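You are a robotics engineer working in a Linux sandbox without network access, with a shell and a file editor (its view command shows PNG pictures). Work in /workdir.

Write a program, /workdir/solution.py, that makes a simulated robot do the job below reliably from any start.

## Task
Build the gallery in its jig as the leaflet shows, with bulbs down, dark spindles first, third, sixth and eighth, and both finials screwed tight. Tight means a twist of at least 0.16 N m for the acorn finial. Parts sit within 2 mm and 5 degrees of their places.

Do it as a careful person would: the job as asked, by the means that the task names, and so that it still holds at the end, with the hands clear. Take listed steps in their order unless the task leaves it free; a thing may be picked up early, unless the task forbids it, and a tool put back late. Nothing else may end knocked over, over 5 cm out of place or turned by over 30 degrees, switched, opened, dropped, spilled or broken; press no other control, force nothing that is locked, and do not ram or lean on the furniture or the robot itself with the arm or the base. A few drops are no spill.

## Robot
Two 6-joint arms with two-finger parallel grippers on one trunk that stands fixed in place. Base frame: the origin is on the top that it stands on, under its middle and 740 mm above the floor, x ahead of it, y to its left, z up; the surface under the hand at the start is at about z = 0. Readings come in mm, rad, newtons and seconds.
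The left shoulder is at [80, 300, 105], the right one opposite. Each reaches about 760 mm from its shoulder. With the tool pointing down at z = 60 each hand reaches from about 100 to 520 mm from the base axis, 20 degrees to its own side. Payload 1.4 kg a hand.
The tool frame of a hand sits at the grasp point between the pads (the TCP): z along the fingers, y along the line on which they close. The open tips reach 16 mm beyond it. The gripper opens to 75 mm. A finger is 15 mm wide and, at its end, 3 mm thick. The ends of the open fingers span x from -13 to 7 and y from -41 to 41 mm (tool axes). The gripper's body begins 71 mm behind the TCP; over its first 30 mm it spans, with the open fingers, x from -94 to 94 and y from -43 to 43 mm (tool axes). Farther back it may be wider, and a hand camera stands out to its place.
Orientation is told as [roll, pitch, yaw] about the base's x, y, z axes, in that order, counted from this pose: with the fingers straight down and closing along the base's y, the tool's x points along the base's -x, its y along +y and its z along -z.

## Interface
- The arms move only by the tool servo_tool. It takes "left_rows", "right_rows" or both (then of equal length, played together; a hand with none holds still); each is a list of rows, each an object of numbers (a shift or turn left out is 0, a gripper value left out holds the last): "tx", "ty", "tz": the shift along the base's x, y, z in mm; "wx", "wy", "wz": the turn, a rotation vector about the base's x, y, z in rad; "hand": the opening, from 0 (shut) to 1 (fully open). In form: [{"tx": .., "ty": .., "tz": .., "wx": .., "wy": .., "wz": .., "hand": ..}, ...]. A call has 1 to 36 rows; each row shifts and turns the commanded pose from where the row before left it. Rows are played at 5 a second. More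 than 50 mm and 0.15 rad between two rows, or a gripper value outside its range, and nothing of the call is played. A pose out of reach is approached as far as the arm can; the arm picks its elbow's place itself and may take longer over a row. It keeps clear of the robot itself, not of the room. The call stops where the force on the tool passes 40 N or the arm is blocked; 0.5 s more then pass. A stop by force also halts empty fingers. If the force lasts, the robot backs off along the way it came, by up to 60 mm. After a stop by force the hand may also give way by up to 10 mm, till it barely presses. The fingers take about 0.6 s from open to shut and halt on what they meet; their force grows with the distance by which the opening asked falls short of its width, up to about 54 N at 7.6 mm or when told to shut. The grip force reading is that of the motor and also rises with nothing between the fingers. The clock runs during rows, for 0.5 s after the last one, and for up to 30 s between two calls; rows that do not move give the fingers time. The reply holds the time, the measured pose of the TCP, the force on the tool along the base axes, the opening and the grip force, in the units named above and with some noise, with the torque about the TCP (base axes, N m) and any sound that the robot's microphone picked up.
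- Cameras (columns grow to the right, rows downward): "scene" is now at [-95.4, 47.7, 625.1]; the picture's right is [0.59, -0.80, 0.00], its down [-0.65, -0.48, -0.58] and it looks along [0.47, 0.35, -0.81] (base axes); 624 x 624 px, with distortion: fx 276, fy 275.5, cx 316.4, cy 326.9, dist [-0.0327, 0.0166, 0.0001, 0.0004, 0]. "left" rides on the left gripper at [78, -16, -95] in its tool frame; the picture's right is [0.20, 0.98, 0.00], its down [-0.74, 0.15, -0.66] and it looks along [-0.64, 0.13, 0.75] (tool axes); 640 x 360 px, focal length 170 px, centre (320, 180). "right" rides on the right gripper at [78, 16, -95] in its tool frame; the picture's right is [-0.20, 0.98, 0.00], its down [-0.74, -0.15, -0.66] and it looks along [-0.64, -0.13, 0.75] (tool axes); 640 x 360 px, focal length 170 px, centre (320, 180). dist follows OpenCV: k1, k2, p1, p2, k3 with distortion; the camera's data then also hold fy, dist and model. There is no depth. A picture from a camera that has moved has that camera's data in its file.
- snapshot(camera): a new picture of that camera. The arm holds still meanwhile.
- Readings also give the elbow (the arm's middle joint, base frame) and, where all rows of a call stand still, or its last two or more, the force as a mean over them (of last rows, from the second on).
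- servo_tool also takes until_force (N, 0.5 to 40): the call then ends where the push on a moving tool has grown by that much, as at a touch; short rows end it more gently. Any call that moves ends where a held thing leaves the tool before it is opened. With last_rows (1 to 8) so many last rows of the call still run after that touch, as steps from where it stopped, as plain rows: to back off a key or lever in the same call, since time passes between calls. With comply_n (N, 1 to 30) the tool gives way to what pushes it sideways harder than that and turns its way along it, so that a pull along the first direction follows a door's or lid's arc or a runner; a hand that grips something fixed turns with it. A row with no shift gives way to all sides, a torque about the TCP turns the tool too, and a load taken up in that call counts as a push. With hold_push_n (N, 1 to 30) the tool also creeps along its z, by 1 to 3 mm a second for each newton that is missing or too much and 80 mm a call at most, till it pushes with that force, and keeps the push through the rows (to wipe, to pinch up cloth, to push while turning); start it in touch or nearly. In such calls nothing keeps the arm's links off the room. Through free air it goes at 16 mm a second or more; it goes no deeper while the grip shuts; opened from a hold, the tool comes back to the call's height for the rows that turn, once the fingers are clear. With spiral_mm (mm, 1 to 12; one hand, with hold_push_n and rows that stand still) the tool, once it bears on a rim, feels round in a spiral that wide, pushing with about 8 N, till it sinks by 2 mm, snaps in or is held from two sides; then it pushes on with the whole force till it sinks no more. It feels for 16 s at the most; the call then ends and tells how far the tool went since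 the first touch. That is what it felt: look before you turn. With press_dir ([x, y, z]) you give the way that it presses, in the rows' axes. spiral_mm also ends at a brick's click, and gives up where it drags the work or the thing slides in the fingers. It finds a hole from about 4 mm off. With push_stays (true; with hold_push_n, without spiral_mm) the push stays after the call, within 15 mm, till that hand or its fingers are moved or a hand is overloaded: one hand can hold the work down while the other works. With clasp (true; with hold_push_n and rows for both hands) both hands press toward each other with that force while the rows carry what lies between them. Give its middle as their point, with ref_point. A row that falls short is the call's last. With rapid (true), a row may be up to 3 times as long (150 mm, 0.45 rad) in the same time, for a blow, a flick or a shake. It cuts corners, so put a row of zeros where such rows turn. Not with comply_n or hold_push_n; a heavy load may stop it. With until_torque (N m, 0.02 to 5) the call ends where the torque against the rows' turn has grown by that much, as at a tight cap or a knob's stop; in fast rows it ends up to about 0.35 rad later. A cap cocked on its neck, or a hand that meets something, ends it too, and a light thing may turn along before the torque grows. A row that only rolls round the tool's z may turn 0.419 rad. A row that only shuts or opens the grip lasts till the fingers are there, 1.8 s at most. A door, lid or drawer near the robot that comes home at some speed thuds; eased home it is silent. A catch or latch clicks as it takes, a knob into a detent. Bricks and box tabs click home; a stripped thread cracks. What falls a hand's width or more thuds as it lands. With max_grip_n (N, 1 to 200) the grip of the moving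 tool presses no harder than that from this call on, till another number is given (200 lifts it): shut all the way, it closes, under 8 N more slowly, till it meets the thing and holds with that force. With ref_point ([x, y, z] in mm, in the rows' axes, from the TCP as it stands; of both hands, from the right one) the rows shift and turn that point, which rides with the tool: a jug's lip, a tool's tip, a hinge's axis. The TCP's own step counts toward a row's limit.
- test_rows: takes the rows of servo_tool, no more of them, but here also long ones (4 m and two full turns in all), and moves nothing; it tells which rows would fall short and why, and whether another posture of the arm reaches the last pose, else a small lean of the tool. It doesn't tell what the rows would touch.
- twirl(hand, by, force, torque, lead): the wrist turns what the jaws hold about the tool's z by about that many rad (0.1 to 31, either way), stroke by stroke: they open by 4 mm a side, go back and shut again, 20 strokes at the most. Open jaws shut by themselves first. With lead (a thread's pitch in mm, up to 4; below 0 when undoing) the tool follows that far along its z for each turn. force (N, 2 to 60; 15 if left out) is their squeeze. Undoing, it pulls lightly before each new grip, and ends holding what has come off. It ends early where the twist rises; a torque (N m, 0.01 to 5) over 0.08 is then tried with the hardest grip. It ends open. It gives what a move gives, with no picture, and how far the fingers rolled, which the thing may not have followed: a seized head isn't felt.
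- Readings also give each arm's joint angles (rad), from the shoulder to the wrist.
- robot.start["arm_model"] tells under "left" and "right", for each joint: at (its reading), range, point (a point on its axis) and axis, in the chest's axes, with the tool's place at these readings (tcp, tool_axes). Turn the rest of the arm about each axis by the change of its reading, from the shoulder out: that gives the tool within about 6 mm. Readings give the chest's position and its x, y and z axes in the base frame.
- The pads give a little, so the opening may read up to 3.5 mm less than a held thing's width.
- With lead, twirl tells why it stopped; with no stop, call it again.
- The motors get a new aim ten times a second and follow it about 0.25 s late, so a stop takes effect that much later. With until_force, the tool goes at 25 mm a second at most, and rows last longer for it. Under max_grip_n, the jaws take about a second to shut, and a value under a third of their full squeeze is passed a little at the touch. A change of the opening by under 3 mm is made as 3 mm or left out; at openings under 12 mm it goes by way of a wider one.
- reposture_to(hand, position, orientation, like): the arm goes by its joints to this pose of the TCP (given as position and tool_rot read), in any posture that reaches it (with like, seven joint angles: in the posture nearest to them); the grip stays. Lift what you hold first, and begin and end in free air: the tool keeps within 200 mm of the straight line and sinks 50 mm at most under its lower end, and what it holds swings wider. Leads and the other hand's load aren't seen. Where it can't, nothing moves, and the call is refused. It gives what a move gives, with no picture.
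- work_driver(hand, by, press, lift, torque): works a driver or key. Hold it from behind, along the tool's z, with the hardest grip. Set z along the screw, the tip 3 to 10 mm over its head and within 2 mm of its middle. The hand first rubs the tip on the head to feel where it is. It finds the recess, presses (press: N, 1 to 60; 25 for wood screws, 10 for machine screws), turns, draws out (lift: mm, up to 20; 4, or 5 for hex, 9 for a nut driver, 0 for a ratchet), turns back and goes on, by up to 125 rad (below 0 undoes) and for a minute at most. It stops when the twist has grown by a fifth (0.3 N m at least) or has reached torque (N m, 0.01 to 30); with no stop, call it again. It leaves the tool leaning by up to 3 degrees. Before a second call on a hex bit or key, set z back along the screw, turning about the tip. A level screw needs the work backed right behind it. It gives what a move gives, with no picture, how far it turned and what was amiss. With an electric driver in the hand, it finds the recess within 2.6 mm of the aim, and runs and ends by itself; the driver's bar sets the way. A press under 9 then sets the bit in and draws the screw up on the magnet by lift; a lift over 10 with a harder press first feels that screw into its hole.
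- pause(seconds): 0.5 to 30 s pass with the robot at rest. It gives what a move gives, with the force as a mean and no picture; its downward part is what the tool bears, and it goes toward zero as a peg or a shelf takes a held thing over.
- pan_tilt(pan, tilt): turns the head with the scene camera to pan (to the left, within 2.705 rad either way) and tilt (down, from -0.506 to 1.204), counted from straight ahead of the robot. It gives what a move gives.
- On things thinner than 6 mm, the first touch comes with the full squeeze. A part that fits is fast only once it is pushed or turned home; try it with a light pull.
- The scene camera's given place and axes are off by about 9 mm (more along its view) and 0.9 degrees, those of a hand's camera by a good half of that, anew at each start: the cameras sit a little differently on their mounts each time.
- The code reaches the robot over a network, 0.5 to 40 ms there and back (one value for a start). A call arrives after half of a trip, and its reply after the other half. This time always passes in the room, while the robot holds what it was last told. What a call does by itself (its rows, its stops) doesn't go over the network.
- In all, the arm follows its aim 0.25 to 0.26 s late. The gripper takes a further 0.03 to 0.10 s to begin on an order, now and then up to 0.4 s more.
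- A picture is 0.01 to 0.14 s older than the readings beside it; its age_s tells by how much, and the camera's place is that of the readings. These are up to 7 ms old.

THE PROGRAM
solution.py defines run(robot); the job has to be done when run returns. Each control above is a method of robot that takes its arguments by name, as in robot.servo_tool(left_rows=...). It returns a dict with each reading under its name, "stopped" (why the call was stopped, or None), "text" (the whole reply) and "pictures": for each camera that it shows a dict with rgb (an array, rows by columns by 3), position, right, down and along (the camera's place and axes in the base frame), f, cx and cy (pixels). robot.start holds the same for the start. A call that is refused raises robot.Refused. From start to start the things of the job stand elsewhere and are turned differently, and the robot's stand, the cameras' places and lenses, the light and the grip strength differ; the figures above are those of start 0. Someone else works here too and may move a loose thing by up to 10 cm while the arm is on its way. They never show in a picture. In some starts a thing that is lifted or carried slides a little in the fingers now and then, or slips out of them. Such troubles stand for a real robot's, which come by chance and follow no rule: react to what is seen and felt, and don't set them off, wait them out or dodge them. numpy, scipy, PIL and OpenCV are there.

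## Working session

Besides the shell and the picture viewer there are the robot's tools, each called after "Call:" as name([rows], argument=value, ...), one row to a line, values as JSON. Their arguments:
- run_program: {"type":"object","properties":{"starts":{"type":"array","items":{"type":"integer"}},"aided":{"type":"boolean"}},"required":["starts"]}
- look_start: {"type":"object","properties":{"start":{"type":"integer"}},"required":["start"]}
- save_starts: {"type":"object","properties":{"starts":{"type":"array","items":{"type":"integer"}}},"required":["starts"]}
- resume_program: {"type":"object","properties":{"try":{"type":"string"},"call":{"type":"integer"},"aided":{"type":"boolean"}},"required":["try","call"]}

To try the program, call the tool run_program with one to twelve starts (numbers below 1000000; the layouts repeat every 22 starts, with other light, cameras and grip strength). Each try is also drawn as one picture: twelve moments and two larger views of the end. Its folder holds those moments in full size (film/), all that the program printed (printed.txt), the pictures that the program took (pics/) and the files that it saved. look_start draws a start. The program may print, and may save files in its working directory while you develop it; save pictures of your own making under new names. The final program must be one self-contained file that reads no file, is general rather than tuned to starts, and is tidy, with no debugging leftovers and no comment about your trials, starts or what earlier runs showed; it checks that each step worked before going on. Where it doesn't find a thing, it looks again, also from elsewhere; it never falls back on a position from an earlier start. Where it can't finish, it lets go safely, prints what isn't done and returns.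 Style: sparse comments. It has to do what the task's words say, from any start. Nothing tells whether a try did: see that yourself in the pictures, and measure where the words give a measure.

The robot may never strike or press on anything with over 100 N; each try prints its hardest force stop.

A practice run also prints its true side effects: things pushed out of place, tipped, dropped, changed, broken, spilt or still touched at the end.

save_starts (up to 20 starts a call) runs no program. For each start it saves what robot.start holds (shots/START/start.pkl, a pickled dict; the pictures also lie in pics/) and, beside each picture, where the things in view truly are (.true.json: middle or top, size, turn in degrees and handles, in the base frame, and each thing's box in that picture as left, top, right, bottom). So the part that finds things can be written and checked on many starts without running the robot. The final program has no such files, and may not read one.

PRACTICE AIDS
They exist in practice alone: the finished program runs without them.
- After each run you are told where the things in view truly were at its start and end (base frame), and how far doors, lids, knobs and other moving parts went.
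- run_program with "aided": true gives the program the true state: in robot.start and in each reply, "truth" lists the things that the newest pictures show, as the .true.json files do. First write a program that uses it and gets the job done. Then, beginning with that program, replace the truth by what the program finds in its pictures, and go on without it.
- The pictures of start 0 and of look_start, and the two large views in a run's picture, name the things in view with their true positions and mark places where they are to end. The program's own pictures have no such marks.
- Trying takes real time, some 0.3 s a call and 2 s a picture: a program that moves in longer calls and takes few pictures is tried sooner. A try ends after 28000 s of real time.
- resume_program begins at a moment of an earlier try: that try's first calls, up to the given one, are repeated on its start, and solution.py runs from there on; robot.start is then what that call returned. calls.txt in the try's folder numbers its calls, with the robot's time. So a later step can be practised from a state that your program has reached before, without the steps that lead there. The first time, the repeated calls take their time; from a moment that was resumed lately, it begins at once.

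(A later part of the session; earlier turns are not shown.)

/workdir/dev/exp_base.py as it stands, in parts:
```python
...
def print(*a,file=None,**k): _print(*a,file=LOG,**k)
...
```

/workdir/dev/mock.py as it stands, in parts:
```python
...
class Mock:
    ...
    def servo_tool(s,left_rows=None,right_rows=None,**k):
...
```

```bash
cd /workdir; cat > solution.py <<'E'
import numpy as np
def run(robot):
    r=robot.servo_tool(left_rows=[dict(wy=-.1,tz=15,tx=-10)]*4+[{}]*2)
    for key,vals in (('tz',(0.04,0.06,0.14,-0.14,-0.04,-0.06)),('ty',(0.04,0.14,-0.14,-0.04)),('wz',(0.0004,0.0014,-0.0014,-0.0004))):
        for v in vals:
            get=lambda r:r['left_position']['xyz'.index(key[1])] if key[0]=='t' else r['left_tool_rot'][2]*1000
            out=[]
            for _ in range(4):
                a=get(r); r=robot.servo_tool(left_rows=[{key:v}]*36); out.append(round(get(r)-a,1))
            print(key,v,round(36*v*(1 if key[0]=='t' else 1000),1),out,'reach' in r['text'])
E
```

```text
(no output)
```

Call:
run_program(starts=[44], aided=true)

```text
start 44: the program ran to its end; ended at 435 s after 57 calls; force stops 0; side effects: none; picture: runs/032_start44/film.png
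truly, at the start (base frame, mm): gallery jig middle [235.0, 330.0, 18.0], turned -90.0 degrees; gallery foot rail middle [235.0, 550.0, 62.0], turned 0.0 degrees; gallery top rail middle [301.0, 618.0, 17.0], turned -172.0 degrees; end post middle [130.0, 781.0, 39.0], turned 89.0 degrees; end post middle [185.0, 735.0, 39.0], turned -179.0 degrees; dark spindle middle [130.0, 80.0, 51.0], turned -89.0 degrees; dark spindle middle [185.0, 81.0, 51.0], turned -89.0 degrees; dark spindle middle [240.0, 82.0, 51.0], turned -89.0 degrees; dark spindle middle [295.0, 83.0, 51.0], turned -89.0 degrees; pale spindle middle [132.0, 5.0, 51.0], turned -89.0 degrees; pale spindle middle [187.0, 6.0, 51.0], turned -89.0 degrees; pale spindle middle [242.0, 7.0, 51.0], turned -89.0 degrees; pale spindle middle [297.0, 8.0, 51.0], turned -89.0 degrees; acorn finial middle [353.0, 769.0, 25.0], turned 81.0 degrees; acorn finial middle [428.0, 757.0, 14.0], turned 68.0 degrees; gallery leaflet middle [525.0, 330.0, 133.0], turned -90.0 degrees
truly, at the end (base frame, mm): gallery jig middle [235.0, 330.0, 18.0], turned -90.0 degrees; gallery foot rail middle [235.0, 550.0, 62.0], turned 0.0 degrees; gallery top rail middle [301.0, 618.0, 17.0], turned -172.0 degrees; end post middle [130.0, 781.0, 39.0], turned 89.0 degrees; end post middle [185.0, 735.0, 39.0], turned -179.0 degrees; dark spindle middle [130.0, 80.0, 51.0], turned -89.0 degrees; dark spindle middle [185.0, 81.0, 51.0], turned -89.0 degrees; dark spindle middle [240.0, 82.0, 51.0], turned -89.0 degrees; dark spindle middle [295.0, 83.0, 51.0], turned -89.0 degrees; pale spindle middle [132.0, 5.0, 51.0], turned -89.0 degrees; pale spindle middle [187.0, 6.0, 51.0], turned -89.0 degrees; pale spindle middle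 [242.0, 7.0, 51.0], turned -89.0 degrees; pale spindle middle [297.0, 8.0, 51.0], turned -89.0 degrees; acorn finial middle [353.0, 769.0, 25.0], turned 81.0 degrees; acorn finial middle [428.0, 757.0, 14.0], turned 68.0 degrees; gallery leaflet middle [525.0, 330.0, 133.0], turned -90.0 degrees
tz 0.04 1.4 [-0.1, 0.0, 0.0, 0.1] False
tz 0.06 2.2 [3.7, 3.9, 3.2, 3.4] False
tz 0.14 5.0 [4.0, 3.1, 4.2, 3.3] False
tz -0.14 -5.0 [-3.4, -4.0, -2.9, -3.8] False
tz -0.04 -1.4 [-0.2, 0.0, 0.0, 0.0] False
tz -0.06 -2.2 [-3.3, -4.1, -4.1, -2.9] False
ty 0.04 1.4 [0.0, 0.0, 0.0, 0.0] False
ty 0.14 5.0 [3.4, 4.0, 3.7, 3.1] False
ty -0.14 -5.0 [-2.4, -4.3, -3.7, -3.7] False
ty -0.04 -1.4 [-0.1, 0.0, 0.0, 0.0] False
wz 0.0004 14.4 [9.0, 17.0, 18.0, 7.0] False
wz 0.0014 50.4 [53.0, 54.0, 54.0, 43.0] False
wz -0.0014 -50.4 [-40.0, -49.0, -49.0, -57.0] False
wz -0.0004 -14.4 [-7.0, -12.0, -14.0, -11.0] False
```

```bash
cd /workdir; n=$(grep -n "PLAN finial" runs/030_start55/log.txt | tail -1 | cut -d: -f1); sed -n "$((n-7)),\$p" runs/030_start55/log.txt | sed 's/ sp[0-9]*//g' | cut -c1-150 | head -95
```

```text
   screw [596] budget 23.93 az 5.66 twist 0.196 prev excess 0.014 z 1.87 lift -0.8 [-2.3 -0.7  0.2] 26.1
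   screw [597] budget 23.81 az 5.54 twist 0.203 prev excess 0.107 z 1.85 lift -0.9 [-0.8 -1.3  0.7] 26.1
   screw [598] budget 23.69 az 5.42 twist 0.322 prev excess 0.113 z 1.83 lift -1.1 [ 6.1 -0.5  5.2] 26.1
   screw [599] budget 23.57 az 5.30 twist 0.380 prev excess 0.233 z 1.81 lift -0.8 [5.5 0.5 5.5] 26.1
   screw [600] budget 23.45 az 5.18 twist 0.488 prev excess 0.287 z 1.80 lift -0.5 [-6.  -1.5 -0.5] 26.1
  look 103 [603] t850 [ 0.2 -0.8 -0.1 -1.5 -1.9  0.8] ji83 fo100 to78 po65 fi76 st98 le65 
CHECKPOINT finial 2 call 603 t 850
PLAN finial [441. 644.  25.] lean 1 left tilt 20 cost 0.2 z [ 0.27  0.23 -0.94] yz 0.00 direct 0.1s
  look 104 [607] t856 [-0.1 -0.1 -0.8 -2.   1.8  0.3] fi95 bo100 
  look 105 [610] t859 [-0.1  0.2 -0.1  0.2 -0.   0.6] fi91 bo100 
  look 106 [618] t869 [-0.  -0.2 -0.2 -0.5 -1.1 -2.7] ji90 fo61 to67 po100 po71 *fi98 st98 le92 bo81 [-0.6 -0.1 -0.4 -1.6  2.   0.6]
  look 107 [620] t870 [-0.1  0.  -0.   0.3 -0.2  1. ] ji89 fo72 to57 po100 po72 *fi98 st97 le97 bo81 [ 0.  -0.  -0.1 -0.6  0.1  0.2]
    press [622] to z 146.6 miss [  0.3   0.8   0.8 -18.2  -5.4 -11.2] F [-1.  0.  9.] w 26.7
  look 108 [624] t874 [ 0.1  0.1 -0.4  0.2  1.9  0.9] ji90 fo70 to59 po100 po73 *fi98 st99 le95 bo81 [ 0.  -0.  -0.1 -0.9  1.3  0.4]
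    press [626] to z 147.2 miss [  0.5   1.5  -0.3 -17.2  -0.3 -10.5] F [-1.  1.  7.] w 26.7
  look 109 [628] t877 [-0.  -0.1  0.3 -0.2 -1.9 -2.5] ji91 fo58 to49 po100 po70 *fi98 st96 le100 bo79 [ 0.1  0.  -0.1 -0.9 -0.   0.3]
    press [630] to z 146.7 miss [  0.9   1.    0.6 -18.2  -3.7  -5.6] F [-0. -3. 11.] w 26.7
  look 110 [632] t880 [ 0.1 -0.1 -0.3 -0.7  1.3  1.8] ji96 fo49 to59 po100 po50 *fi98 st98 le95 bo80 [ 0.1 -0.  -0.   0.5  1.2 -0.2]
    press [634] to z 146.6 miss [  0.2   0.6   1.8 -11.9 -12.9 -11.9] F [-6. -0. 16.] w 26.7
  look 111 [636] t884 [-0.1  0.1  0.   0.7 -0.8 -0.1] ji88 fo66 to55 po97 po71 *fi100 st96 le95 bo85 [ 0.1 -0.  -0.1 -0.4  1.4  0.1]
    press [642] to z 146.9 miss [ -0.7   1.1   1.5 -14.6  -2.8 -12.6] F [-2.  1. 14.] w 26.7
  look 112 [644] t890 [ 0.   0.  -0.1 -0.1 -0.2  1.2] ji95 fo51 to51 po100 po37 *fi98 st94 le97 bo83 [ 0.1 -0.  -0.1  0.1  1.5 -0. ]
    press [647] to z 146.5 miss [  1.2   1.7   0.6 -13.1 -10.4 -10.6] F [1. 0. 9.] w 26.7
  look 113 [649] t894 [ 0.1  0.1 -0.4  0.5 -0.1 -0.3] ji93 fo41 to60 po97 po48 *fi98 st98 le95 bo80 [ 0.1 -0.  -0.  -0.5  2.1  0.2]
    press [651] to z 146.2 miss [  0.2   1.8   2.  -13.6 -11.2  -9.5] F [-4. -0. 19.] w 26.7
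  look 114 [653] t897 [-0.  -0.   0.2 -0.4 -1.5 -1. ] ji89 fo79 to56 po100 po64 *fi98 st96 le100 bo80 [ 0.   0.  -0.  -0.8  1.2  0.3]
    press [659] to z 146.7 miss [-1.6  2.3  2.1 -5.1 -2.6 -1.7] F [-2. -1. 18.] w 26.7
  look 115 [661] t904 [ 0.1  0.  -0.2  0.5  0.7  1.1] ji88 fo68 to53 po97 po69 *fi98 st100 le100 bo85 [ 0.   0.  -0.  -0.7  1.   0.2]
    press [663] to z 146.2 miss [  0.6   2.    2.5  -8.7 -11.4  -5.3] F [-3. -1. 17.] w 26.7
  look 116 [665] t907 [-0.1  0.1 -0.1  0.4  0.3 -0.5] ji88 fo77 to60 po97 po66 *fi100 st99 le97 bo81 [ 0.   0.  -0.  -0.6  1.1  0.2]
    press [667] to z 146.1 miss [  0.1   1.9   2.4 -13.  -13.3  -4.9] F [-2.  0. 19.] w 26.7
  look 117 [669] t910 [-0.   0.   0.1  0.  -0.7  2.1] ji91 fo59 to52 po97 po67 *fi98 st96 le92 bo76 [-0.   0.  -0.  -0.7  0.8  0.3]
    press [671] to z 146.2 miss [  1.6   1.2   0.9 -12.1  -9.5  -8.7] F [ 0. -0.  9.] w 26.7
  look 118 [673] t914 [ 0.   0.  -0.4  0.1  2.  -1. ] ji93 fo60 to52 po100 po63 *fi98 st97 le97 bo79 [-0.  -0.  -0.   0.5 -0.3 -0.2]
    press [675] to z 146.1 miss [ 0.2  1.8  2.3 -8.  -6.3 -5.6] F [-2. -2. 16.] w 26.7
Trying again: the finial does not go in.
  look 119 [680] t921 [ 0.1 -0.   0.   0.9 -0.8 -0.5] ji92 fo74 to58 po100 po59 *fi98 st99 le100 bo80 [-0.   0.  -0.  -0.5 -0.5  0.2]
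  look 120 [682] t922 [-0.1  0.  -0.1  0.4 -0.1 -0.4] ji92 fo70 to60 po100 po65 *fi98 st97 le95 bo78 [ 0.  -0.  -0.   0.2 -0.  -0. ]
    press [687] to z 145.9 miss [ -1.3   2.8   1.2  -3.2   0.5 -11.9] F [-0.  1. 10.] w 26.7
  look 121 [689] t928 [ 0.   0.1 -0.1  0.7  0.4  0.6] ji90 fo71 to49 po93 po72 *fi98 st97 le100 bo81 [ 0.  -0.  -0.  -0.2 -0.   0.1]
    press [693] to z 146.3 miss [ -0.6   2.1   0.5 -15.7  -2.5  -0. ] F [-2. -2.  8.] w 26.7
  look 122 [695] t933 [-0.  -0.1  0.  -0.9 -0.5 -0.5] ji91 fo56 to54 po100 po68 *fi98 st98 le95 bo81 [ 0.   0.   0.   0.   0.4 -0. ]
    press [698] to z 146.0 miss [  0.9   1.1   0.9 -17.4 -12.3  -9.3] F [-1. -0. 11.] w 26.7
  look 123 [700] t937 [-0.3 -0.1 -0.3 -1.   1.1 -2. ] ji95 fo60 to60 po100 po48 *fi98 st98 le95 bo81 [ 0.  -0.  -0.  -0.1  1.3  0. ]
    press [702] to z 146.4 miss [ 0.2  1.9  0.4 -8.9 -2.5 -8.3] F [ 0. -0.  6.] w 26.7
    press [703] to z 143.9 miss [-0.4  1.7  1.1 -9.9 -7.3 -7.6] F [-2. -1. 12.] w 26.7
    press [704] to z 142.9 miss [  1.2   2.1   1.8  -8.8 -11.9  -5.7] F [-3. -2. 12.] w 26.7
    press [705] to z 147.6 miss [  0.9   2.3  -0.6 -10.8  -6.6  -6.4] F [-2. -1.  2.] w 26.7
  look 124 [708] t944 [ 0.   0.2  0.2  1.8 -1.3  3. ] ji94 fo72 to67 po96 po68 fi90 st98 le91 bo85 
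LETGO finial left -0.3 [0.23 1.85 0.01] match 0.90
STROKE left tilt 0an 3.30
  look 125 [712] t951 [ 0.2  0.8 -0.4  1.9  2.3  4.1] ji88 fo77 to66 po88 fi93 fi88 le83 bo100 
  look 126 [714] t953 [-0.1 -0.4  0.2 -1.  -1.3 -2.3] ji87 fo58 to66 po84 fi85 bo82 
   screw [717] budget 65.37 az 6.67 twist 0.062 prev excess 0.000 z 7.57 lift -0.5 [-3.2 -1.1 -0.3] 26.4
   screw [718] budget 63.97 az 5.27 twist 0.041 prev excess -0.038 z 7.35 lift -0.7 [-2.2  0.7 -0.4] 26.4
   screw [719] budget 63.47 az 4.77 twist 0.059 prev excess -0.059 z 7.27 lift -0.9 [ 3.2 -1.3  4.7] 26.4
  look 127 [722] t970 [ 0.1  0.1  0.  -0.2  0.   1.2] ji84 fo87 to75 po87 fi90 bo88 
   screw [725] budget 62.07 az 6.67 twist 0.081 prev excess -0.041 z 7.45 lift -0.5 [-1.3 -0.7 -0.2] 26.7
   screw [726] budget 60.67 az 5.27 twist 0.096 prev excess 0.020 z 7.23 lift -0.7 [ 3.5 -1.2  0.7] 26.7
   screw [727] budget 60.17 az 4.77 twist 0.048 prev excess 0.055 z 7.15 lift -0.8 [ 2.3 -0.4  2.5] 26.7
  look 128 [730] t986 [-0.  -0.1 -0.1  0.5 -0.4 -0.9] ji89 fo79 to68 po84 fi84 bo88 
   screw [733] budget 58.77 az 6.67 twist 0.092 prev excess -0.011 z 7.19 lift -0.5 [-1.5 -0.1  0.7] 26.7
   screw [734] budget 57.37 az 5.27 twist 0.045 prev excess 0.020 z 6.96 lift -0.6 [ 3.5 -1.2  2.8] 26.7
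   screw [735] budget 56.87 az 4.77 twist 0.047 prev excess -0.023 z 6.88 lift -0.5 [ 3.1 -1.2  4.7] 26.7
  look 129 [738] t1002 [ 0.1  0.   0.1 -0.8 -0.1  0.3] ji83 fo71 to66 po88 fi89 bo85 
   screw [741] budget 55.47 az 6.67 twist 0.092 prev excess -0.006 z 6.73 lift -0.5 [-1.7  0.1 -0.4] 26.7
   screw [742] budget 54.07 az 5.27 twist 0.067 prev excess 0.011 z 6.51 lift -0.7 [ 3.  -0.8  3.6] 26.4
   screw [743] budget 53.57 az 4.77 twist 0.093 prev excess 0.022 z 6.43 lift -0.6 [-2.5 -1.1  0.6] 26.4
  look 130 [746] t1018 [-0.1  0.2 -0.1  0.4  0.2  1.6] ji84 fo81 to65 po87 fi88 bo85 
   screw [749] budget 52.17 az 6.67 twist 0.104 prev excess 0.045 z 6.33 lift -0.5 [-2.5 -0.5 -0.4] 26.4
   screw [750] budget 50.77 az 5.27 twist 0.037 prev excess 0.018 z 6.11 lift -0.7 [ 2.6 -1.   2.6] 26.4
   screw [751] budget 50.27 az 4.77 twist 0.068 prev excess -0.019 z 6.03 lift -0.6 [ 1.9 -0.7  4.2] 26.4
  look 131 [754] t1034 [ 0.2  0.5  0.1 -0.2  0.3  3.2] ji79 fo68 to64 po78 fi74 bo89 
   screw [757] budget 48.87 az 6.67 twist 0.061 prev excess 0.015 z 6.11 lift -0.5 [-0.4  0.7  0.2] 26.1
   screw [758] budget 47.47 az 5.27 twist 0.101 prev excess -0.031 z 5.89 lift -0.6 [-1.6 -0.4  0.9] 26.1
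   screw [759] budget 46.97 az 4.77 twist 0.050 prev excess 0.056 z 5.81 lift -0.7 [-0.3 -1.2  6.2] 26.1
  look 132 [762] t1050 [-0.2  0.1 -0.   0.9 -0.2  0.6] ji83 fo81 to65 po82 fi83 bo89 
   screw [765] budget 45.57 az 6.67 twist 0.071 prev excess -0.009 z 5.70 lift -0.5 [-0.8 -1.5  0.5] 26.4
   screw [766] budget 44.17 az 5.27 twist 0.076 prev excess -0.016 z 5.48 lift -0.6 [ 3.2 -1.1  2.8] 26.4
   screw [767] budget 43.67 az 4.77 twist 0.051 prev excess 0.020 z 5.40 lift -0.6 [-1.2 -1.   1.6] 26.4
  look 133 [770] t1066 [ 0.3  0.5  0.   0.3 -0.1  3.4] ji78 fo74 to68 po83 fi76 bo85 
   screw [773] budget 42.27 az 6.67 twist 0.073 prev excess -0.003 z 5.45 lift -0.5 [-2.3  0.1  0.5] 27.0
   screw [774] budget 40.87 az 5.27 twist 0.046 prev excess -0.008 z 5.22 lift -0.6 [ 3.1 -0.8  5.3] 27.0
   screw [775] budget 40.37 az 4.77 twist 0.049 prev excess -0.020 z 5.15 lift -0.4 [ 2.7 -0.1  4.2] 26.7
  look 134 [778] t1082 [ 0.2  0.3 -0.1  0.7  0.6  0.6] ji80 fo71 to71 po80 fi83 bo85 
   screw [781] budget 38.97 az 6.67 twist 0.045 prev excess -0.002 z 4.98 lift -0.5 [-2.9 -0.4 -0.3] 26.7
   screw [782] budget 37.57 az 5.27 twist 0.107 prev excess -0.033 z 4.76 lift -0.7 [ 2.8 -0.7  4.4] 26.7
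   screw [783] budget 37.07 az 4.77 twist 0.097 prev excess 0.050 z 4.68 lift -0.5 [ 3.  -1.3  5.3] 26.7
  look 135 [786] t1098 [ 0.   0.  -0.3  0.7  0.1  0.3] ji83 fo74 to53 po76 fi79 bo85 
   screw [789] budget 35.67 az 6.67 twist 0.095 prev excess 0.047 z 4.61 lift -0.5 [-1.9  0.3  0.7] 26.1
   screw [790] budget 34.27 az 5.27 twist 0.068 prev excess 0.021 z 4.39 lift -0.6 [ 2.5 -0.8  5.4] 26.1
   screw [791] budget 33.77 az 4.77 twist 0.079 prev excess 0.002 z 4.31 lift -0.3 [ 1.2 -0.8  4.4] 25.8
  look 136 [794] t1114 [0.1 0.2 0.  0.  0.3 0.9] ji80 fo74 to71 po93 fi87 bo84 
   screw [797] budget 32.37 az 6.67 twist 0.077 prev excess 0.028 z 4.28 lift -0.5 [ 0.2 -1.4  0.1] 26.4
   screw [798] budget 30.97 az 5.27 twist 0.087 prev excess -0.000 z 4.06 lift -0.7 [ 3.3 -1.   2.9] 26.1
```

```bash
cd /workdir; n=$(grep -n "PLAN post" runs/030_start45/log.txt | tail -1 | cut -d: -f1); sed -n "$n,\$p" runs/030_start45/log.txt | sed 's/ sp[0-9]*//g' | cut -c1-150 | head -66
```

```text
PLAN post [341. 820.  11.] lean 89 left tilt -60 cost 3.3 z [-0.01  0.51 -0.86] yz 0.00 direct 1.9s
  look 67 [363] t526 [-0.8  1.  -0.4  0.6  0.5  3.6] po87 fi72 bo81 
  look 68 [366] t528 [ 0.2 -0.1 -0.9 -1.2  0.7  0.3] po87 fi70 bo45 
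  look 69 [375] t543 [ 0.3  0.2 -0.2  0.7 -0.1  0.1] ji96 fo72 to82 po93 *po55 fi93 fi92 st99 le100 bo87 [ 0.  0.  0.  0.  0. -0.]
  also 69 [375] t543 [ 0.3  0.3 -0.1  0.7 -0.2  0.1] ji96 fo75 to81 po93 *po83 fi93 fi92 st99 le100 bo87 [ 4.5 -0.3 -0.5 -2.3  2.7 -4.1]
  also 69 [375] t543 [ 0.3  0.2 -0.2  0.7 -0.2  0.1] ji96 fo75 to80 po93 *po85 fi93 fi92 st99 le100 bo87 [ 3.1  0.1  2.8 -3.2 20.1 -5.2]
  also 69 [375] t543 [ 0.3  0.2 -0.2  0.7 -0.2  0.1] ji96 fo75 to80 po93 *po85 fi93 fi92 st99 le100 bo87 [ 5.2 -0.1  0.7 -4.8 26.3 -7.8]
  look 70 [379] t548 [-0.1 -0.1  0.1 -1.  -0.7 -0.8] ji96 fo86 to77 po93 *po96 fi90 st98 le100 bo88 [ 0.2  0.   0.4 -0.2  7.6 -0.4]
  look 71 [381] t550 [-0.   0.1 -0.2 -0.1  0.6  0.1] ji94 fo74 to79 po95 *po96 fi91 st97 le100 bo87 [ 0.1  0.   0.3 -0.3  4.3 -0.5]
    press [387] to z 178.5 miss [  1.8   1.6  10.5  20.5 -47.7  -4.4] F [-1.  0.  5.] w 21.1
    press [388] to z 176.0 miss [  2.5   1.7  12.3  29.5 -59.6  -2.5] F [-1.  1.  4.] w 21.1
    press [389] to z 173.5 miss [  3.3   1.7  14.2  36.2 -71.6   1.2] F [-1. -1.  6.] w 21.1
  look 72 [391] t558 [ 0.   0.1  0.5  2.4 -2.1  0.8] ji96 fo76 to79 po95 *po92 fi94 st99 le100 bo88 [ 0.1  0.   0.3 -0.2  4.8 -0.2]
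    press [395] to z 178.7 miss [ 0.8  1.7  2.1  1.1 -6.   3. ] F [-1. -2.  3.] w 21.1
    press [396] to z 170.8 miss [ 0.2  1.7  2.9  3.2 -9.3  3.8] F [ 1. -1.  0.] w 21.1
    press [397] to z 163.7 miss [  0.2   1.8   3.    0.9 -10.4   3.4] F [-0. -1.  1.] w 21.1
    press [398] to z 156.7 miss [ 0.6  1.3  3.1  2.5 -5.8  2.3] F [-1.  0.  2.] w 21.1
    press [399] to z 149.7 miss [ 0.8  1.8  3.3  1.4 -3.9  2.3] F [-1. -1.  1.] w 21.1
    press [400] to z 143.0 miss [ 0.5  1.3  2.2  1.7 -2.5  2.1] F [-0. -0.  2.] w 21.1
    press [401] to z 135.0 miss [ 1.3  1.4  2.8  0.5 -2.9  2.3] F [-1.  0.  2.] w 21.1
    press [402] to z 127.7 miss [ 1.7  1.4  2.  -0.6 -3.3  2.5] F [-1.  0.  1.] w 21.1
    press [403] to z 119.5 miss [ 0.1  0.9  3.3 -0.5 -4.5 -0.3] F [0. 0. 3.] w 21.1
    press [404] to z 112.8 miss [ 0.6  2.1  3.7 -2.  -7.5  2.3] F [-0. -1.  2.] w 21.1
    press [405] to z 106.4 miss [ 0.6  1.3  3.   1.4 -3.1  0.9] F [-1.  1.  2.] w 21.1
    press [406] to z 99.2 miss [  1.6   1.6   4.8   9.4 -19.2   1.7] F [-2. -1.  3.] w 21.1
    press [407] to z 94.1 miss [  2.3   1.9   9.   21.4 -36.3  -0.5] F [-6. -4.  9.] w 21.1
    press [408] to z 101.6 miss [  2.2   1.3   2.9  13.4 -16.5  -1.5] F [ 0.  0. -3.] w 21.1
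  look 73 [409] t577 [-1.6  0.1 -0.1  0.6 -5.6 -0.9] ji79 fo78 to86 po81 *po77 st94 le100 bo72 [ 0.9  0.   1.2 -0.4 30.2 -0.4]
    press [410] to z 95.0 miss [  2.5   1.3   9.5  22.4 -39.8   2.3] F [-1.  3.  2.] w 21.1
    press [411] to z 92.5 miss [  4.2   1.4  11.5  31.3 -51.7  -0.9] F [-4. -5.  4.] w 21.1
    press [412] to z 90.0 miss [  6.    1.8  13.9  38.5 -60.8  -8.8] F [-3. -6.  6.] w 21.1
    press [413] to z 102.1 miss [  2.2   0.8   3.5   6.4 -14.3  -4.6] F [ 1.  1. -2.] w 21.1
  look 74 [414] t582 [ 0.3  0.8  0.   0.8 -0.4  2.8] ji82 fo92 po62 *po79 st92 le100 bo100 [ -0.9   0.   -0.8   0.  -24.6  -0.1]
    press [415] to z 95.3 miss [  2.7   1.5   8.5  16.3 -28.6   2.3] F [-3.  0.  6.] w 21.1
    press [416] to z 92.8 miss [  3.4   0.9  10.6  22.2 -46.4   0.2] F [-0. -1.  4.] w 21.1
    press [417] to z 90.3 miss [  4.2   0.5  12.6  26.4 -59.3  -0.8] F [0. 0. 5.] w 21.1
    press [418] to z 101.2 miss [  2.1   1.9   3.3   7.8 -15.3   2.7] F [ 0. -4.  1.] w 21.1
  look 75 [419] t587 [-0.6 -0.7 -0.1  0.1 -0.8 -2.8] ji77 fo82 to100 po77 *po90 st91 le100 bo81 [ -0.7  -0.2  -0.8   2.1 -19.5   2.1]
    press [420] to z 94.2 miss [  2.    2.2   9.2  20.4 -26.7   2.8] F [-4. -2.  8.] w 21.1
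    press [421] to z 101.7 miss [  0.9   1.4   2.8  12.7 -13.5  -0.1] F [-1.  1. -3.] w 21.1
  look 76 [422] t590 [-0.2  0.5 -0.3 -0.2 -1.4  2.1] ji78 fo92 to90 po89 *po91 st94 le100 bo93 [ -0.8   0.2  -1.   -2.7 -24.2  -3.5]
    press [423] to z 94.0 miss [  2.6   1.6   9.3  19.4 -34.2   0.8] F [-6. -5.  7.] w 21.1
    press [424] to z 91.5 miss [  4.    1.   11.   31.1 -50.3  -3.4] F [-2. -4.  4.] w 21.1
    press [425] to z 89.0 miss [  5.7   0.7  13.4  35.5 -63.5  -2.9] F [-2.  2.  4.] w 21.1
    press [426] to z 100.8 miss [  2.4   1.4   3.1   9.4 -21.9   3.2] F [ 2.  0. -0.] w 21.1
  look 77 [427] t595 [ 0.1 -0.4  0.3  0.2 -0.4 -1.4] ji82 fo85 to78 po45 *po71 st95 le97 bo100 [ -1.5  -0.   -2.1  -0.  -48.9   0.6]
  also 77 [427] t595 [ 0.1 -0.4  0.3  0.2 -0.4 -1.4] ji82 fo85 to78 po45 *po71 st95 le97 bo100 [-0.   0.   0.   0.  -0.  -0.1]
  also 77 [427] t595 [ 0.1 -0.4  0.3  0.2 -0.4 -1.4] ji82 fo85 to78 po45 *po71 st95 le97 bo100 [-0.   0.   0.  -0.  -0.  -0.1]
  also 77 [427] t595 [ 0.1 -0.4  0.3  0.2 -0.4 -1.4] ji82 fo85 to78 po45 *po67 st95 le97 bo100 [-0.   0.   0.   1.1  0.   0.1]
    press [428] to z 93.9 miss [  2.5   0.9   8.5  12.6 -31.4   3.1] F [-2.  0.  5.] w 21.1
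    press [429] to z 91.4 miss [  3.3   0.5  10.3  17.9 -56.1  -0.9] F [-0. -3.  7.] w 21.1
    press [430] to z 88.9 miss [  4.1   0.1  12.3  21.8 -66.3  -3.1] F [-0.  0.  3.] w 21.1
    press [431] to z 99.4 miss [  1.7   1.7   3.9   2.9 -14.4   4.1] F [ 0. -3. -1.] w 21.1
  look 78 [432] t601 [ 0.2 -0.   0.  -0.2 -0.   0.6] ji81 fo88 to65 po81 *po80 st95 le94 bo100 [ -0.4   0.1  -0.8  -1.4 -15.   -1.9]
    press [433] to z 93.3 miss [  1.4   2.    9.1  13.8 -32.8  -4.6] F [-5. -3.  7.] w 21.1
    press [434] to z 90.8 miss [  2.2   2.2  11.4  27.1 -48.4  -1.6] F [-4. -4.  4.] w 21.1
    press [435] to z 88.3 miss [  3.8   2.4  13.1  41.6 -58.3  -1.3] F [-6. -6.  6.] w 21.1
    press [436] to z 99.7 miss [  1.8   1.8   3.7   3.6 -16.3  -0.7] F [-1. -4.  1.] w 21.1
  look 79 [437] t606 [ 0.2  0.7 -0.  -0.1  0.1  2.4] ji81 fo74 to64 po32 *po80 st97 le100 bo100 [ -1.2   0.1  -1.8  -2.1 -40.2   0. ]
    press [438] to z 93.1 miss [  2.    0.9   8.4   9.1 -31.5   0.8] F [-1. -0.  6.] w 21.1
    press [439] to z 90.6 miss [  2.8   0.1  10.5  17.4 -51.3  -3.3] F [-2.  0.  7.] w 21.1
    press [440] to z 88.1 miss [  3.6  -1.   12.6  21.4 -63.4  -0.2] F [0. 1. 5.] w 21.1
    press [441] to z 99.0 miss [  1.4   0.7   3.    7.3 -17.3   2.2] F [-0.  3.  1.] w 21.1
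  look 80 [442] t611 [-0.4 -0.3  0.3 -0.1 -1.9 -1.3] ji78 fo90 to76 po83 *po90 st95 le94 bo100 [ -0.3  -0.1  -0.6   0.2 -11.6   1.3]
    press [443] to z 92.5 miss [  1.6   1.7   8.9  18.9 -36.    0.7] F [-3.  2.  6.] w 21.1
    press [444] to z 90.0 miss [  2.1   1.8  10.9  31.8 -55.3   1.3] F [-2.  4.  5.] w 21.1
```

```bash
cd /workdir; ls; wc -l src/*.py; cat src/e_arm.py
```

```text
dev
ov001.jpg
pics
runs
shots
solution.py
src
st001.pk
start0
  242 src/a_geometry.py
  123 src/b_kinematics.py
  194 src/c_vision.py
  233 src/d_world.py
  124 src/e_arm.py
  155 src/f_planner.py
  153 src/g_search.py
  179 src/h_scout.py
  313 src/i_hands.py
  190 src/j_builder.py
   11 src/z_run.py
 1917 total
# ---------------------------------------------------------------- moving an arm

ALLOWANCE = np.array([4, 4, 4, 0.02, 0.02, 0.025])


class Trouble(Exception):
    """A step did not work."""


class Arm(Body):
    """One arm. Poses given to it are true ones; it sends the readings that lead there."""

    def __init__(self, robot, world, name):
        super().__init__(1 if name == 'left' else -1)
        self.robot, self.world, self.name, self.held, self.hold = robot, world, name, None, None
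        world.enlist(self, self.prior())
        self.read(robot.start)
        self.sent, self.allowance, self.ready = self.reading, np.zeros(6), False

    def read(self, reply):
        roll, pitch, yaw = reply[self.name + '_tool_rot']
        self.reading = pose(reply[self.name + '_position'], turn(Z * yaw) @ turn(Y * pitch) @ turn(X * roll) @ DOWN)
        self.q, self.width = joints(self.reading, self.side), reply[self.name + '_grip_width']
        self.force = np.array(reply.get(self.name + '_mean force', reply[self.name + '_ft_force']))
        self.torque, self.reply = np.array(reply[self.name + '_wrist_torque']), reply

    def hulls(self):
        return [on_finger(part, sign, self.width) for part in (FINGER_TIP, FINGER_ROOT) for sign in (-1, 1)] + [PALM]

    def play(self, poses, width=None, **options):
        """Plays poses of the readings' frame as rows. Returns whether all of them were played."""
        for first in range(0, len(poses), 36):
            rows, moved, last, sense = [], 0.0, self.sent, self.sense
            for T in poses[first:first + 36]:
                q = joints(T, self.side)
                if leeway(q) < -0.08:
                    raise Trouble('a pose is out of reach')
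                if leeway(q) < 0.01:
                    q = np.clip(q, LOW + 0.01, HIGH - 0.01)
                    T = chain(q, self.side)[0]
                rows.append(dict(zip(('tx', 'ty', 'tz', 'wx', 'wy', 'wz'), gap(last, T).tolist())))
                if width is not None:
                    rows[-1]['hand'] = float(min(width / FULL_OPEN, 1))
                step = q - joints(last, self.side)
                last, sense, moved = T, np.clip(sense + step / 0.004, -1, 1), moved + np.abs(step).max()
            try:
                reply = self.robot.servo_tool(**{self.name + '_rows': rows}, **options)
            except self.robot.Refused as refusal:
                raise Trouble(f'a move was refused ({refusal})')
            self.read(reply)
            self.sent, self.sense = last, sense
            self.world.fade(self, 0.99 * np.exp(-moved / 0.5))
            stopped = reply['stopped'] or 'out of reach' in reply['text']
            if stopped:
                self.sent = self.reading
            if self.held is not None and self.width < 4:
                thing, self.held = self.held, None
                thing.lose()
                raise Trouble(f'the {thing.kind} has slipped out of the fingers')
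            if stopped:
                return False
        return True

    def glide(self, goal, step):
        """Poses on the straight way from the last one sent to goal."""
        twist = gap(self.sent, goal)
        count = int(max(norm(twist[:3]) / step, norm(twist[3:]) / min(0.14, step / 150))) + 1
        return [nudged(self.sent, twist * (k + 1) / count) for k in range(count)]

    def go(self, T, step=15, rest=0, **options):
        poses = self.glide(chain(self.aim(T), self.side)[0], step)
        return self.play(poses + poses[-1:] * rest, **options)

    def nudge(self, twist, step=10, rest=0, **options):
        poses = self.glide(nudged(self.sent, np.r_[twist, np.zeros(6 - len(twist))]), step)
        return self.play(poses + poses[-1:] * rest, **options)

    def follow(self, postures, pace=1.0, **options):
        """Moves through these postures, easing in and out."""
        ends = [joints(self.sent, self.side), *postures]
        path = np.vstack([np.linspace(a, b, 12, endpoint=False) for a, b in zip(ends, postures)] + [ends[-1]])
        probe = [chain(q, self.side)[0] for q in path]
        steps = np.array([gap(a, b) for a, b in zip(probe, probe[1:])])
        rows = np.r_[0, np.cumsum(np.maximum(norm(steps[:, :3]) / 44, norm(steps[:, 3:]) / 0.135) / pace + 1e-9)]
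        k = np.arange(int(rows[-1]) + 3)
        done = np.cumsum(np.minimum(np.minimum(k + 1, len(k) - k) / 3, 1))
        return self.play([chain([np.interp(s, rows, angles) for angles in path.T], self.side)[0]
                          for s in done * rows[-1] / done[-1]], **options)

    def eased(self, T, pivot):
        """T, leaning outward about the pivot as far as the wrist needs at that height."""
        for _ in range(5):
            T = about(pivot, np.cross(outward(T, self.side), Z) * max(0, self.aim(T)[3] - HIGH[3] + 0.035)) @ T
        return T

    def steer(self, T, **options):
        """Goes to T with the allowance for the joints' friction, and learns that anew."""
        ok = self.go(nudged(T, self.allowance), **options)
        miss = gap(self.tool, T)
        self.allowance = np.clip(self.allowance + 0.6 * miss, -ALLOWANCE, ALLOWANCE)
        return miss if ok else None

    def grip(self, width):
        self.play([self.sent] * (3 if width else 5), width)

    def relax(self):
        """In free air: takes up an offset between the poses sent and those reached."""
        self.allowance = np.zeros(6)
        if (np.abs(gap(self.sent, self.reading)) > ALLOWANCE).any():
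            self.sent = self.reading

    def snapshot(self):
        view = View(self.robot.snapshot(camera=self.name)['pictures'][self.name], self)
        self.q = view.state[0]
        return view

    def balls(self):
        """Centres and radii of balls that cover the whole arm."""
        T, points, axes = chain(self.q, self.side)
        centres, radii = arm_balls(points, axes, self.side)
        upper, hand = np.linspace(points[1], points[2], 5), carry(T, [(0, 0, -20), (-45, 0, -90), (45, 0, -90), (-44, 0, -150)])
        return np.vstack([centres, upper, hand]), np.r_[radii, [50] * 9]
```

```bash
cd /workdir; cat src/j_builder.py src/z_run.py
```

```text
# ---------------------------------------------------------------- the job

DARK_PLACES = (0, 2, 5, 7)
THREAD, PITCH, TIGHT = 6.0, 1.0, 0.28
NOTCH = 0.15


class Step:
    """A seat and the parts that may go there. part is the one that sits there."""

    def __init__(self, name, parts, seat):
        self.name, self.parts, self.seat, self.part = name, parts, seat, None


class Builder(Hands):
    """Builds the gallery in the leaflet's order."""

    def __init__(self, robot):
        super().__init__(robot)
        self.jig, self.foot, self.top = (self.new(kind) for kind in ('jig', 'foot rail', 'top rail'))
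        self.posts, self.finials = ([self.new(kind) for _ in RODS] for kind in ('post', 'finial'))
        self.dark, self.pale, foot, rim = [], [], self.foot, FOOT_HIGH + POST_HIGH
        self.stages = [
            [Step('foot rail', [foot], Seat(self.jig, flat(0, 0, JIG_TOP), 9, RODS))],
            [Step(f'spindle {k + 1}', self.dark if k in DARK_PLACES else self.pale, Seat(foot, flat(x, 0, FOOT_HIGH - TENON), TENON))
             for k, x in enumerate(HOLES)],
            [Step(f'end post {k + 1}', self.posts, Seat(foot, flat(x, 0, FOOT_HIGH), ROD_HIGH - FOOT_HIGH)) for k, x in enumerate(RODS)],
            [Step('top rail', [self.top], Seat(foot, flat(0, 0, rim), ROD_HIGH - rim, RODS))],
            [Step(f'finial {k + 1}', self.finials, Seat(foot, flat(x, 0, rim + TOP_HIGH), ROD_HIGH - rim - TOP_HIGH))
             for k, x in enumerate(RODS)]]
        self.steps = sum(self.stages, [])

    def survey(self):
        world, (left, right) = self.world, self.arms
        for arm in self.arms:
            arm.follow([raised(arm.q, arm.side, 40)])
        right.follow([joints(stance(right.side, *PARK['right']), right.side)])
        views, left.ready, stand = self.sweep(left), True, self.new('stand')
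        self.find_from_above([self.jig, stand])
        sights = [world.review(view, self.known() + [None]) for view in views]
        for thing in (self.jig, stand):
            if rating(seen[thing] for seen in sights if thing in seen) < SEEN and not self.find(left, thing, views):
                self.locate(thing)
        spindles = [self.new('spindle') for _ in RACK_HOLES]
        for spindle, seat in zip(spindles, rack(stand)):
            world.put(spindle, seat.T, doubt(0.7, 0.3, 0.02, 1e-4), on=stand)
            spindle.sunk = seat.entry
        for view in views:
            world.review(view, spindles)
        sorted_out = self.sort_by_shade(spindles, views)
        self.find(left, self.new('leaflet'), views)
        for thing in (self.foot, self.top, self.new('board'), *self.posts, *self.finials):
            if not self.find(left, thing, views) and thing.kind != 'board':
                self.locate(thing)
        if not sorted_out and not self.sort_by_shade(spindles, self.peek(self.active, stand.middle, (-0.8, 0, 0.8), 170)):
            raise Trouble('dark and pale spindles cannot be told apart')

    def sort_by_shade(self, spindles, views):
        """Returns whether the views tell the dark spindles from the pale ones."""
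        light = np.array([tone(views, carry(spindle.T, Z * 55))[0] for spindle in spindles])
        order, count = np.argsort(light), len(DARK_PLACES)
        self.dark[:], self.pale[:] = [spindles[k] for k in order[:count]], [spindles[k] for k in order[count:]]
        return light.min() > 0 and light[order[count]] > 1.2 * light[order[count - 1]]

    def stroke_for(self, finial, seat):
        """Arm, grip, and the first and last azimuth of the longest clockwise stroke that can be made on a finial."""
        best = (0,)
        for arm, grip in product(self.arms, GRIPS['finial'][:len(STEEP)]):
            room, first, before = self.room(arm, finial), None, None
            for angle in np.arange(3 * np.pi, -np.pi, -NOTCH):
                H = seat.T @ flat(0, 0, 0, angle) @ grip.T
                q, up = arm.aim(H), arm.aim(shifted(H, Z * 10))
                if (min(leeway(q), leeway(up)) < 0.07 or q[2] < 0.7 or room.hand_clearance(H, arm.side, grip.width + WIDE) < 1
                        or elbow_room(*chain(q, arm.side)[:2], arm.side) < 1):
                    first = None
                    continue
                first, before = angle if first is None or np.abs(q - before).max() > 0.5 else first, q
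                merit = (first - angle - 0.3) / (1 + grip.cost + (arm is not self.active))
                if merit > best[0]:
                    best = merit, arm, grip, first, angle
        if len(best) == 1:
            raise Trouble('the finial is out of reach for screwing')
        return best[1:]

    def screw(self, finial, seat):
        """Turns a finial down stroke by stroke, until the twist has grown by TIGHT over that of the free thread."""
        arm, grip, first, last = self.stroke_for(finial, seat)
        self.use(arm)

        def height():
            return max(seat.misfit(finial)[1], 0)

        def at(angle, lift=0.0, back=0.0):
            H = seat.T @ flat(0, 0, height() + lift, angle) @ grip.T @ pose(Z * -back / np.cos(grip.tilt))
            return arm.eased(H, H[:3, 3])

        def swing_to(start, end, lift=0.0):
            angles = np.linspace(start, end, int(abs(end - start) / 0.142) + 2)[1:]
            return arm.play([chain(arm.aim(at(angle, lift)), arm.side)[0] for angle in angles])

        rise, ajar = rise_over(finial, at(first)), grip.width + WIDE - 2
        self.travel(arm, at(first, back=rise), ajar)
        self.confirm(arm, finial)
        arm.go(at(first), step=8)
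        free, excess, budget, tight = [], [0.0], (height() / PITCH + 3) * 2 * np.pi, False
        while budget > 0 and not tight:
            self.look(arm)
            arm.go(at(first))
            angle, twists, lift, excess = first, [], -0.5, [min(excess[-1], TIGHT / 2)]
            try:
                arm.grip(0)
                while angle > last + 0.03 and not tight:
                    step = min(1.4 if height() > 3 else 0.12 if excess[-1] > 0.07 else 0.28, angle - last)
                    finial.T = shifted(finial.T, -Z * min(step / 2 / np.pi * PITCH, height()))
                    budget -= step
                    if not swing_to(angle, angle - step, lift):
                        raise Trouble('the arm was stopped while screwing')
                    angle, lift = angle - step, np.clip(lift + 0.08 * (arm.force[2] - 2), -1.5, 2)
                    twist = arm.torque[2] + np.cross(arm.tool[:3, 3] - seat.T[:3, 3], arm.force)[2] / 1000
                    usual = [m for a, m in free if abs(a - angle) < 0.3] or [m for _, m in free] or [0.1]
                    twists.append((angle, twist))
                    excess.append(twist - np.median(usual))
                    tight = np.mean(excess[-2:]) > TIGHT
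            finally:
                arm.grip(ajar)
            free += twists if height() > 1.8 or excess[-1] < 0.07 else []
            self.world.loosen(finial, doubt(0.2, 0.4, 0.005, 0))
            if not tight:
                swing_to(angle, first)
        arm.go(at(angle, back=rise), step=10)
        self.look(arm)
        return tight and (seat.holds(finial) or self.verify(arm, finial) and seat.holds(finial))

    def fasten(self, finial, seat):
        perch = Seat(seat.on, seat.local @ pose(Z * THREAD), seat.entry - THREAD)
        for _ in range(5):
            if finial.on is not seat.on:
                self.install(finial, perch)
            try:
                if self.screw(finial, seat):
                    return
            except Trouble as trouble:
                print(f'Trying again: {trouble}.')
        raise Trouble('a finial does not get tight')

    def complete(self, stage):
        """Takes the steps of a stage that are still open, from the jig's far end to its near end."""
        along = self.jig.T[:3, 0] * np.sign(self.jig.T[:3, 0] @ (self.jig.middle - base_of(1)))
        for step in sorted(stage, key=lambda step: -step.seat.T[:3, 3] @ along):
            if step.part is None:
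                spare = [part for part in step.parts if all(part is not other.part for other in stage)]
                part = min(spare, key=lambda t: np.inf if t.T is None else norm(t.middle - base_of(self.active.side)))
                (self.fasten if part.kind == 'finial' else self.install)(part, step.seat)
                step.part = part

    def inspect(self):
        """Looks the gallery over, and opens again the steps whose part is not in its seat."""
        arm, sighted = self.active, set()
        for x, aside in ((-70, -0.7), (0, 0), (70, 0.7)):
            self.peek(arm, carry(self.foot.T, (x, 0, 50)), [aside], 150)
            sighted |= {thing for thing in self.known() if thing.match > SEEN}
        for step in self.steps:
            part = step.part
            if part and not (part in sighted and step.seat.holds(part) or self.verify(arm, part) and step.seat.holds(part)):
                step.part = None

    def build(self):
        """What the top rail will close in is inspected before that goes on."""
        for stages in (self.stages[:3], self.stages):
            for stage in stages:
                self.complete(stage)
            self.inspect()

    def withdraw(self):
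        """Puts down what is still held, and takes the hand away."""
        arm = self.active
        for _ in range(2):
            if arm.held is not None:
                with suppress(Trouble):
                    self.set_down(arm)
        with suppress(Trouble):
            if arm.held is not None:
                arm.nudge(-Z * arm.tool[2, 3], until_force=6)
                arm.held = None
                arm.grip(arm.width + AJAR)
        with suppress(Trouble):
            if not self.try_travel(arm, stance(arm.side, *PARK[arm.name])):
                arm.follow([raised(joints(arm.sent, arm.side), arm.side, 60)])


def run(robot):
    builder = Builder(robot)
    try:
        builder.survey()
        builder.build()
    except Trouble as trouble:
        print(f'Giving up: {trouble}.')
    finally:
        builder.withdraw()
    undone = [step.name for step in builder.steps if step.part is None]
    print(f'Not done: {", ".join(undone)}.' if undone else 'The gallery is built.')
```

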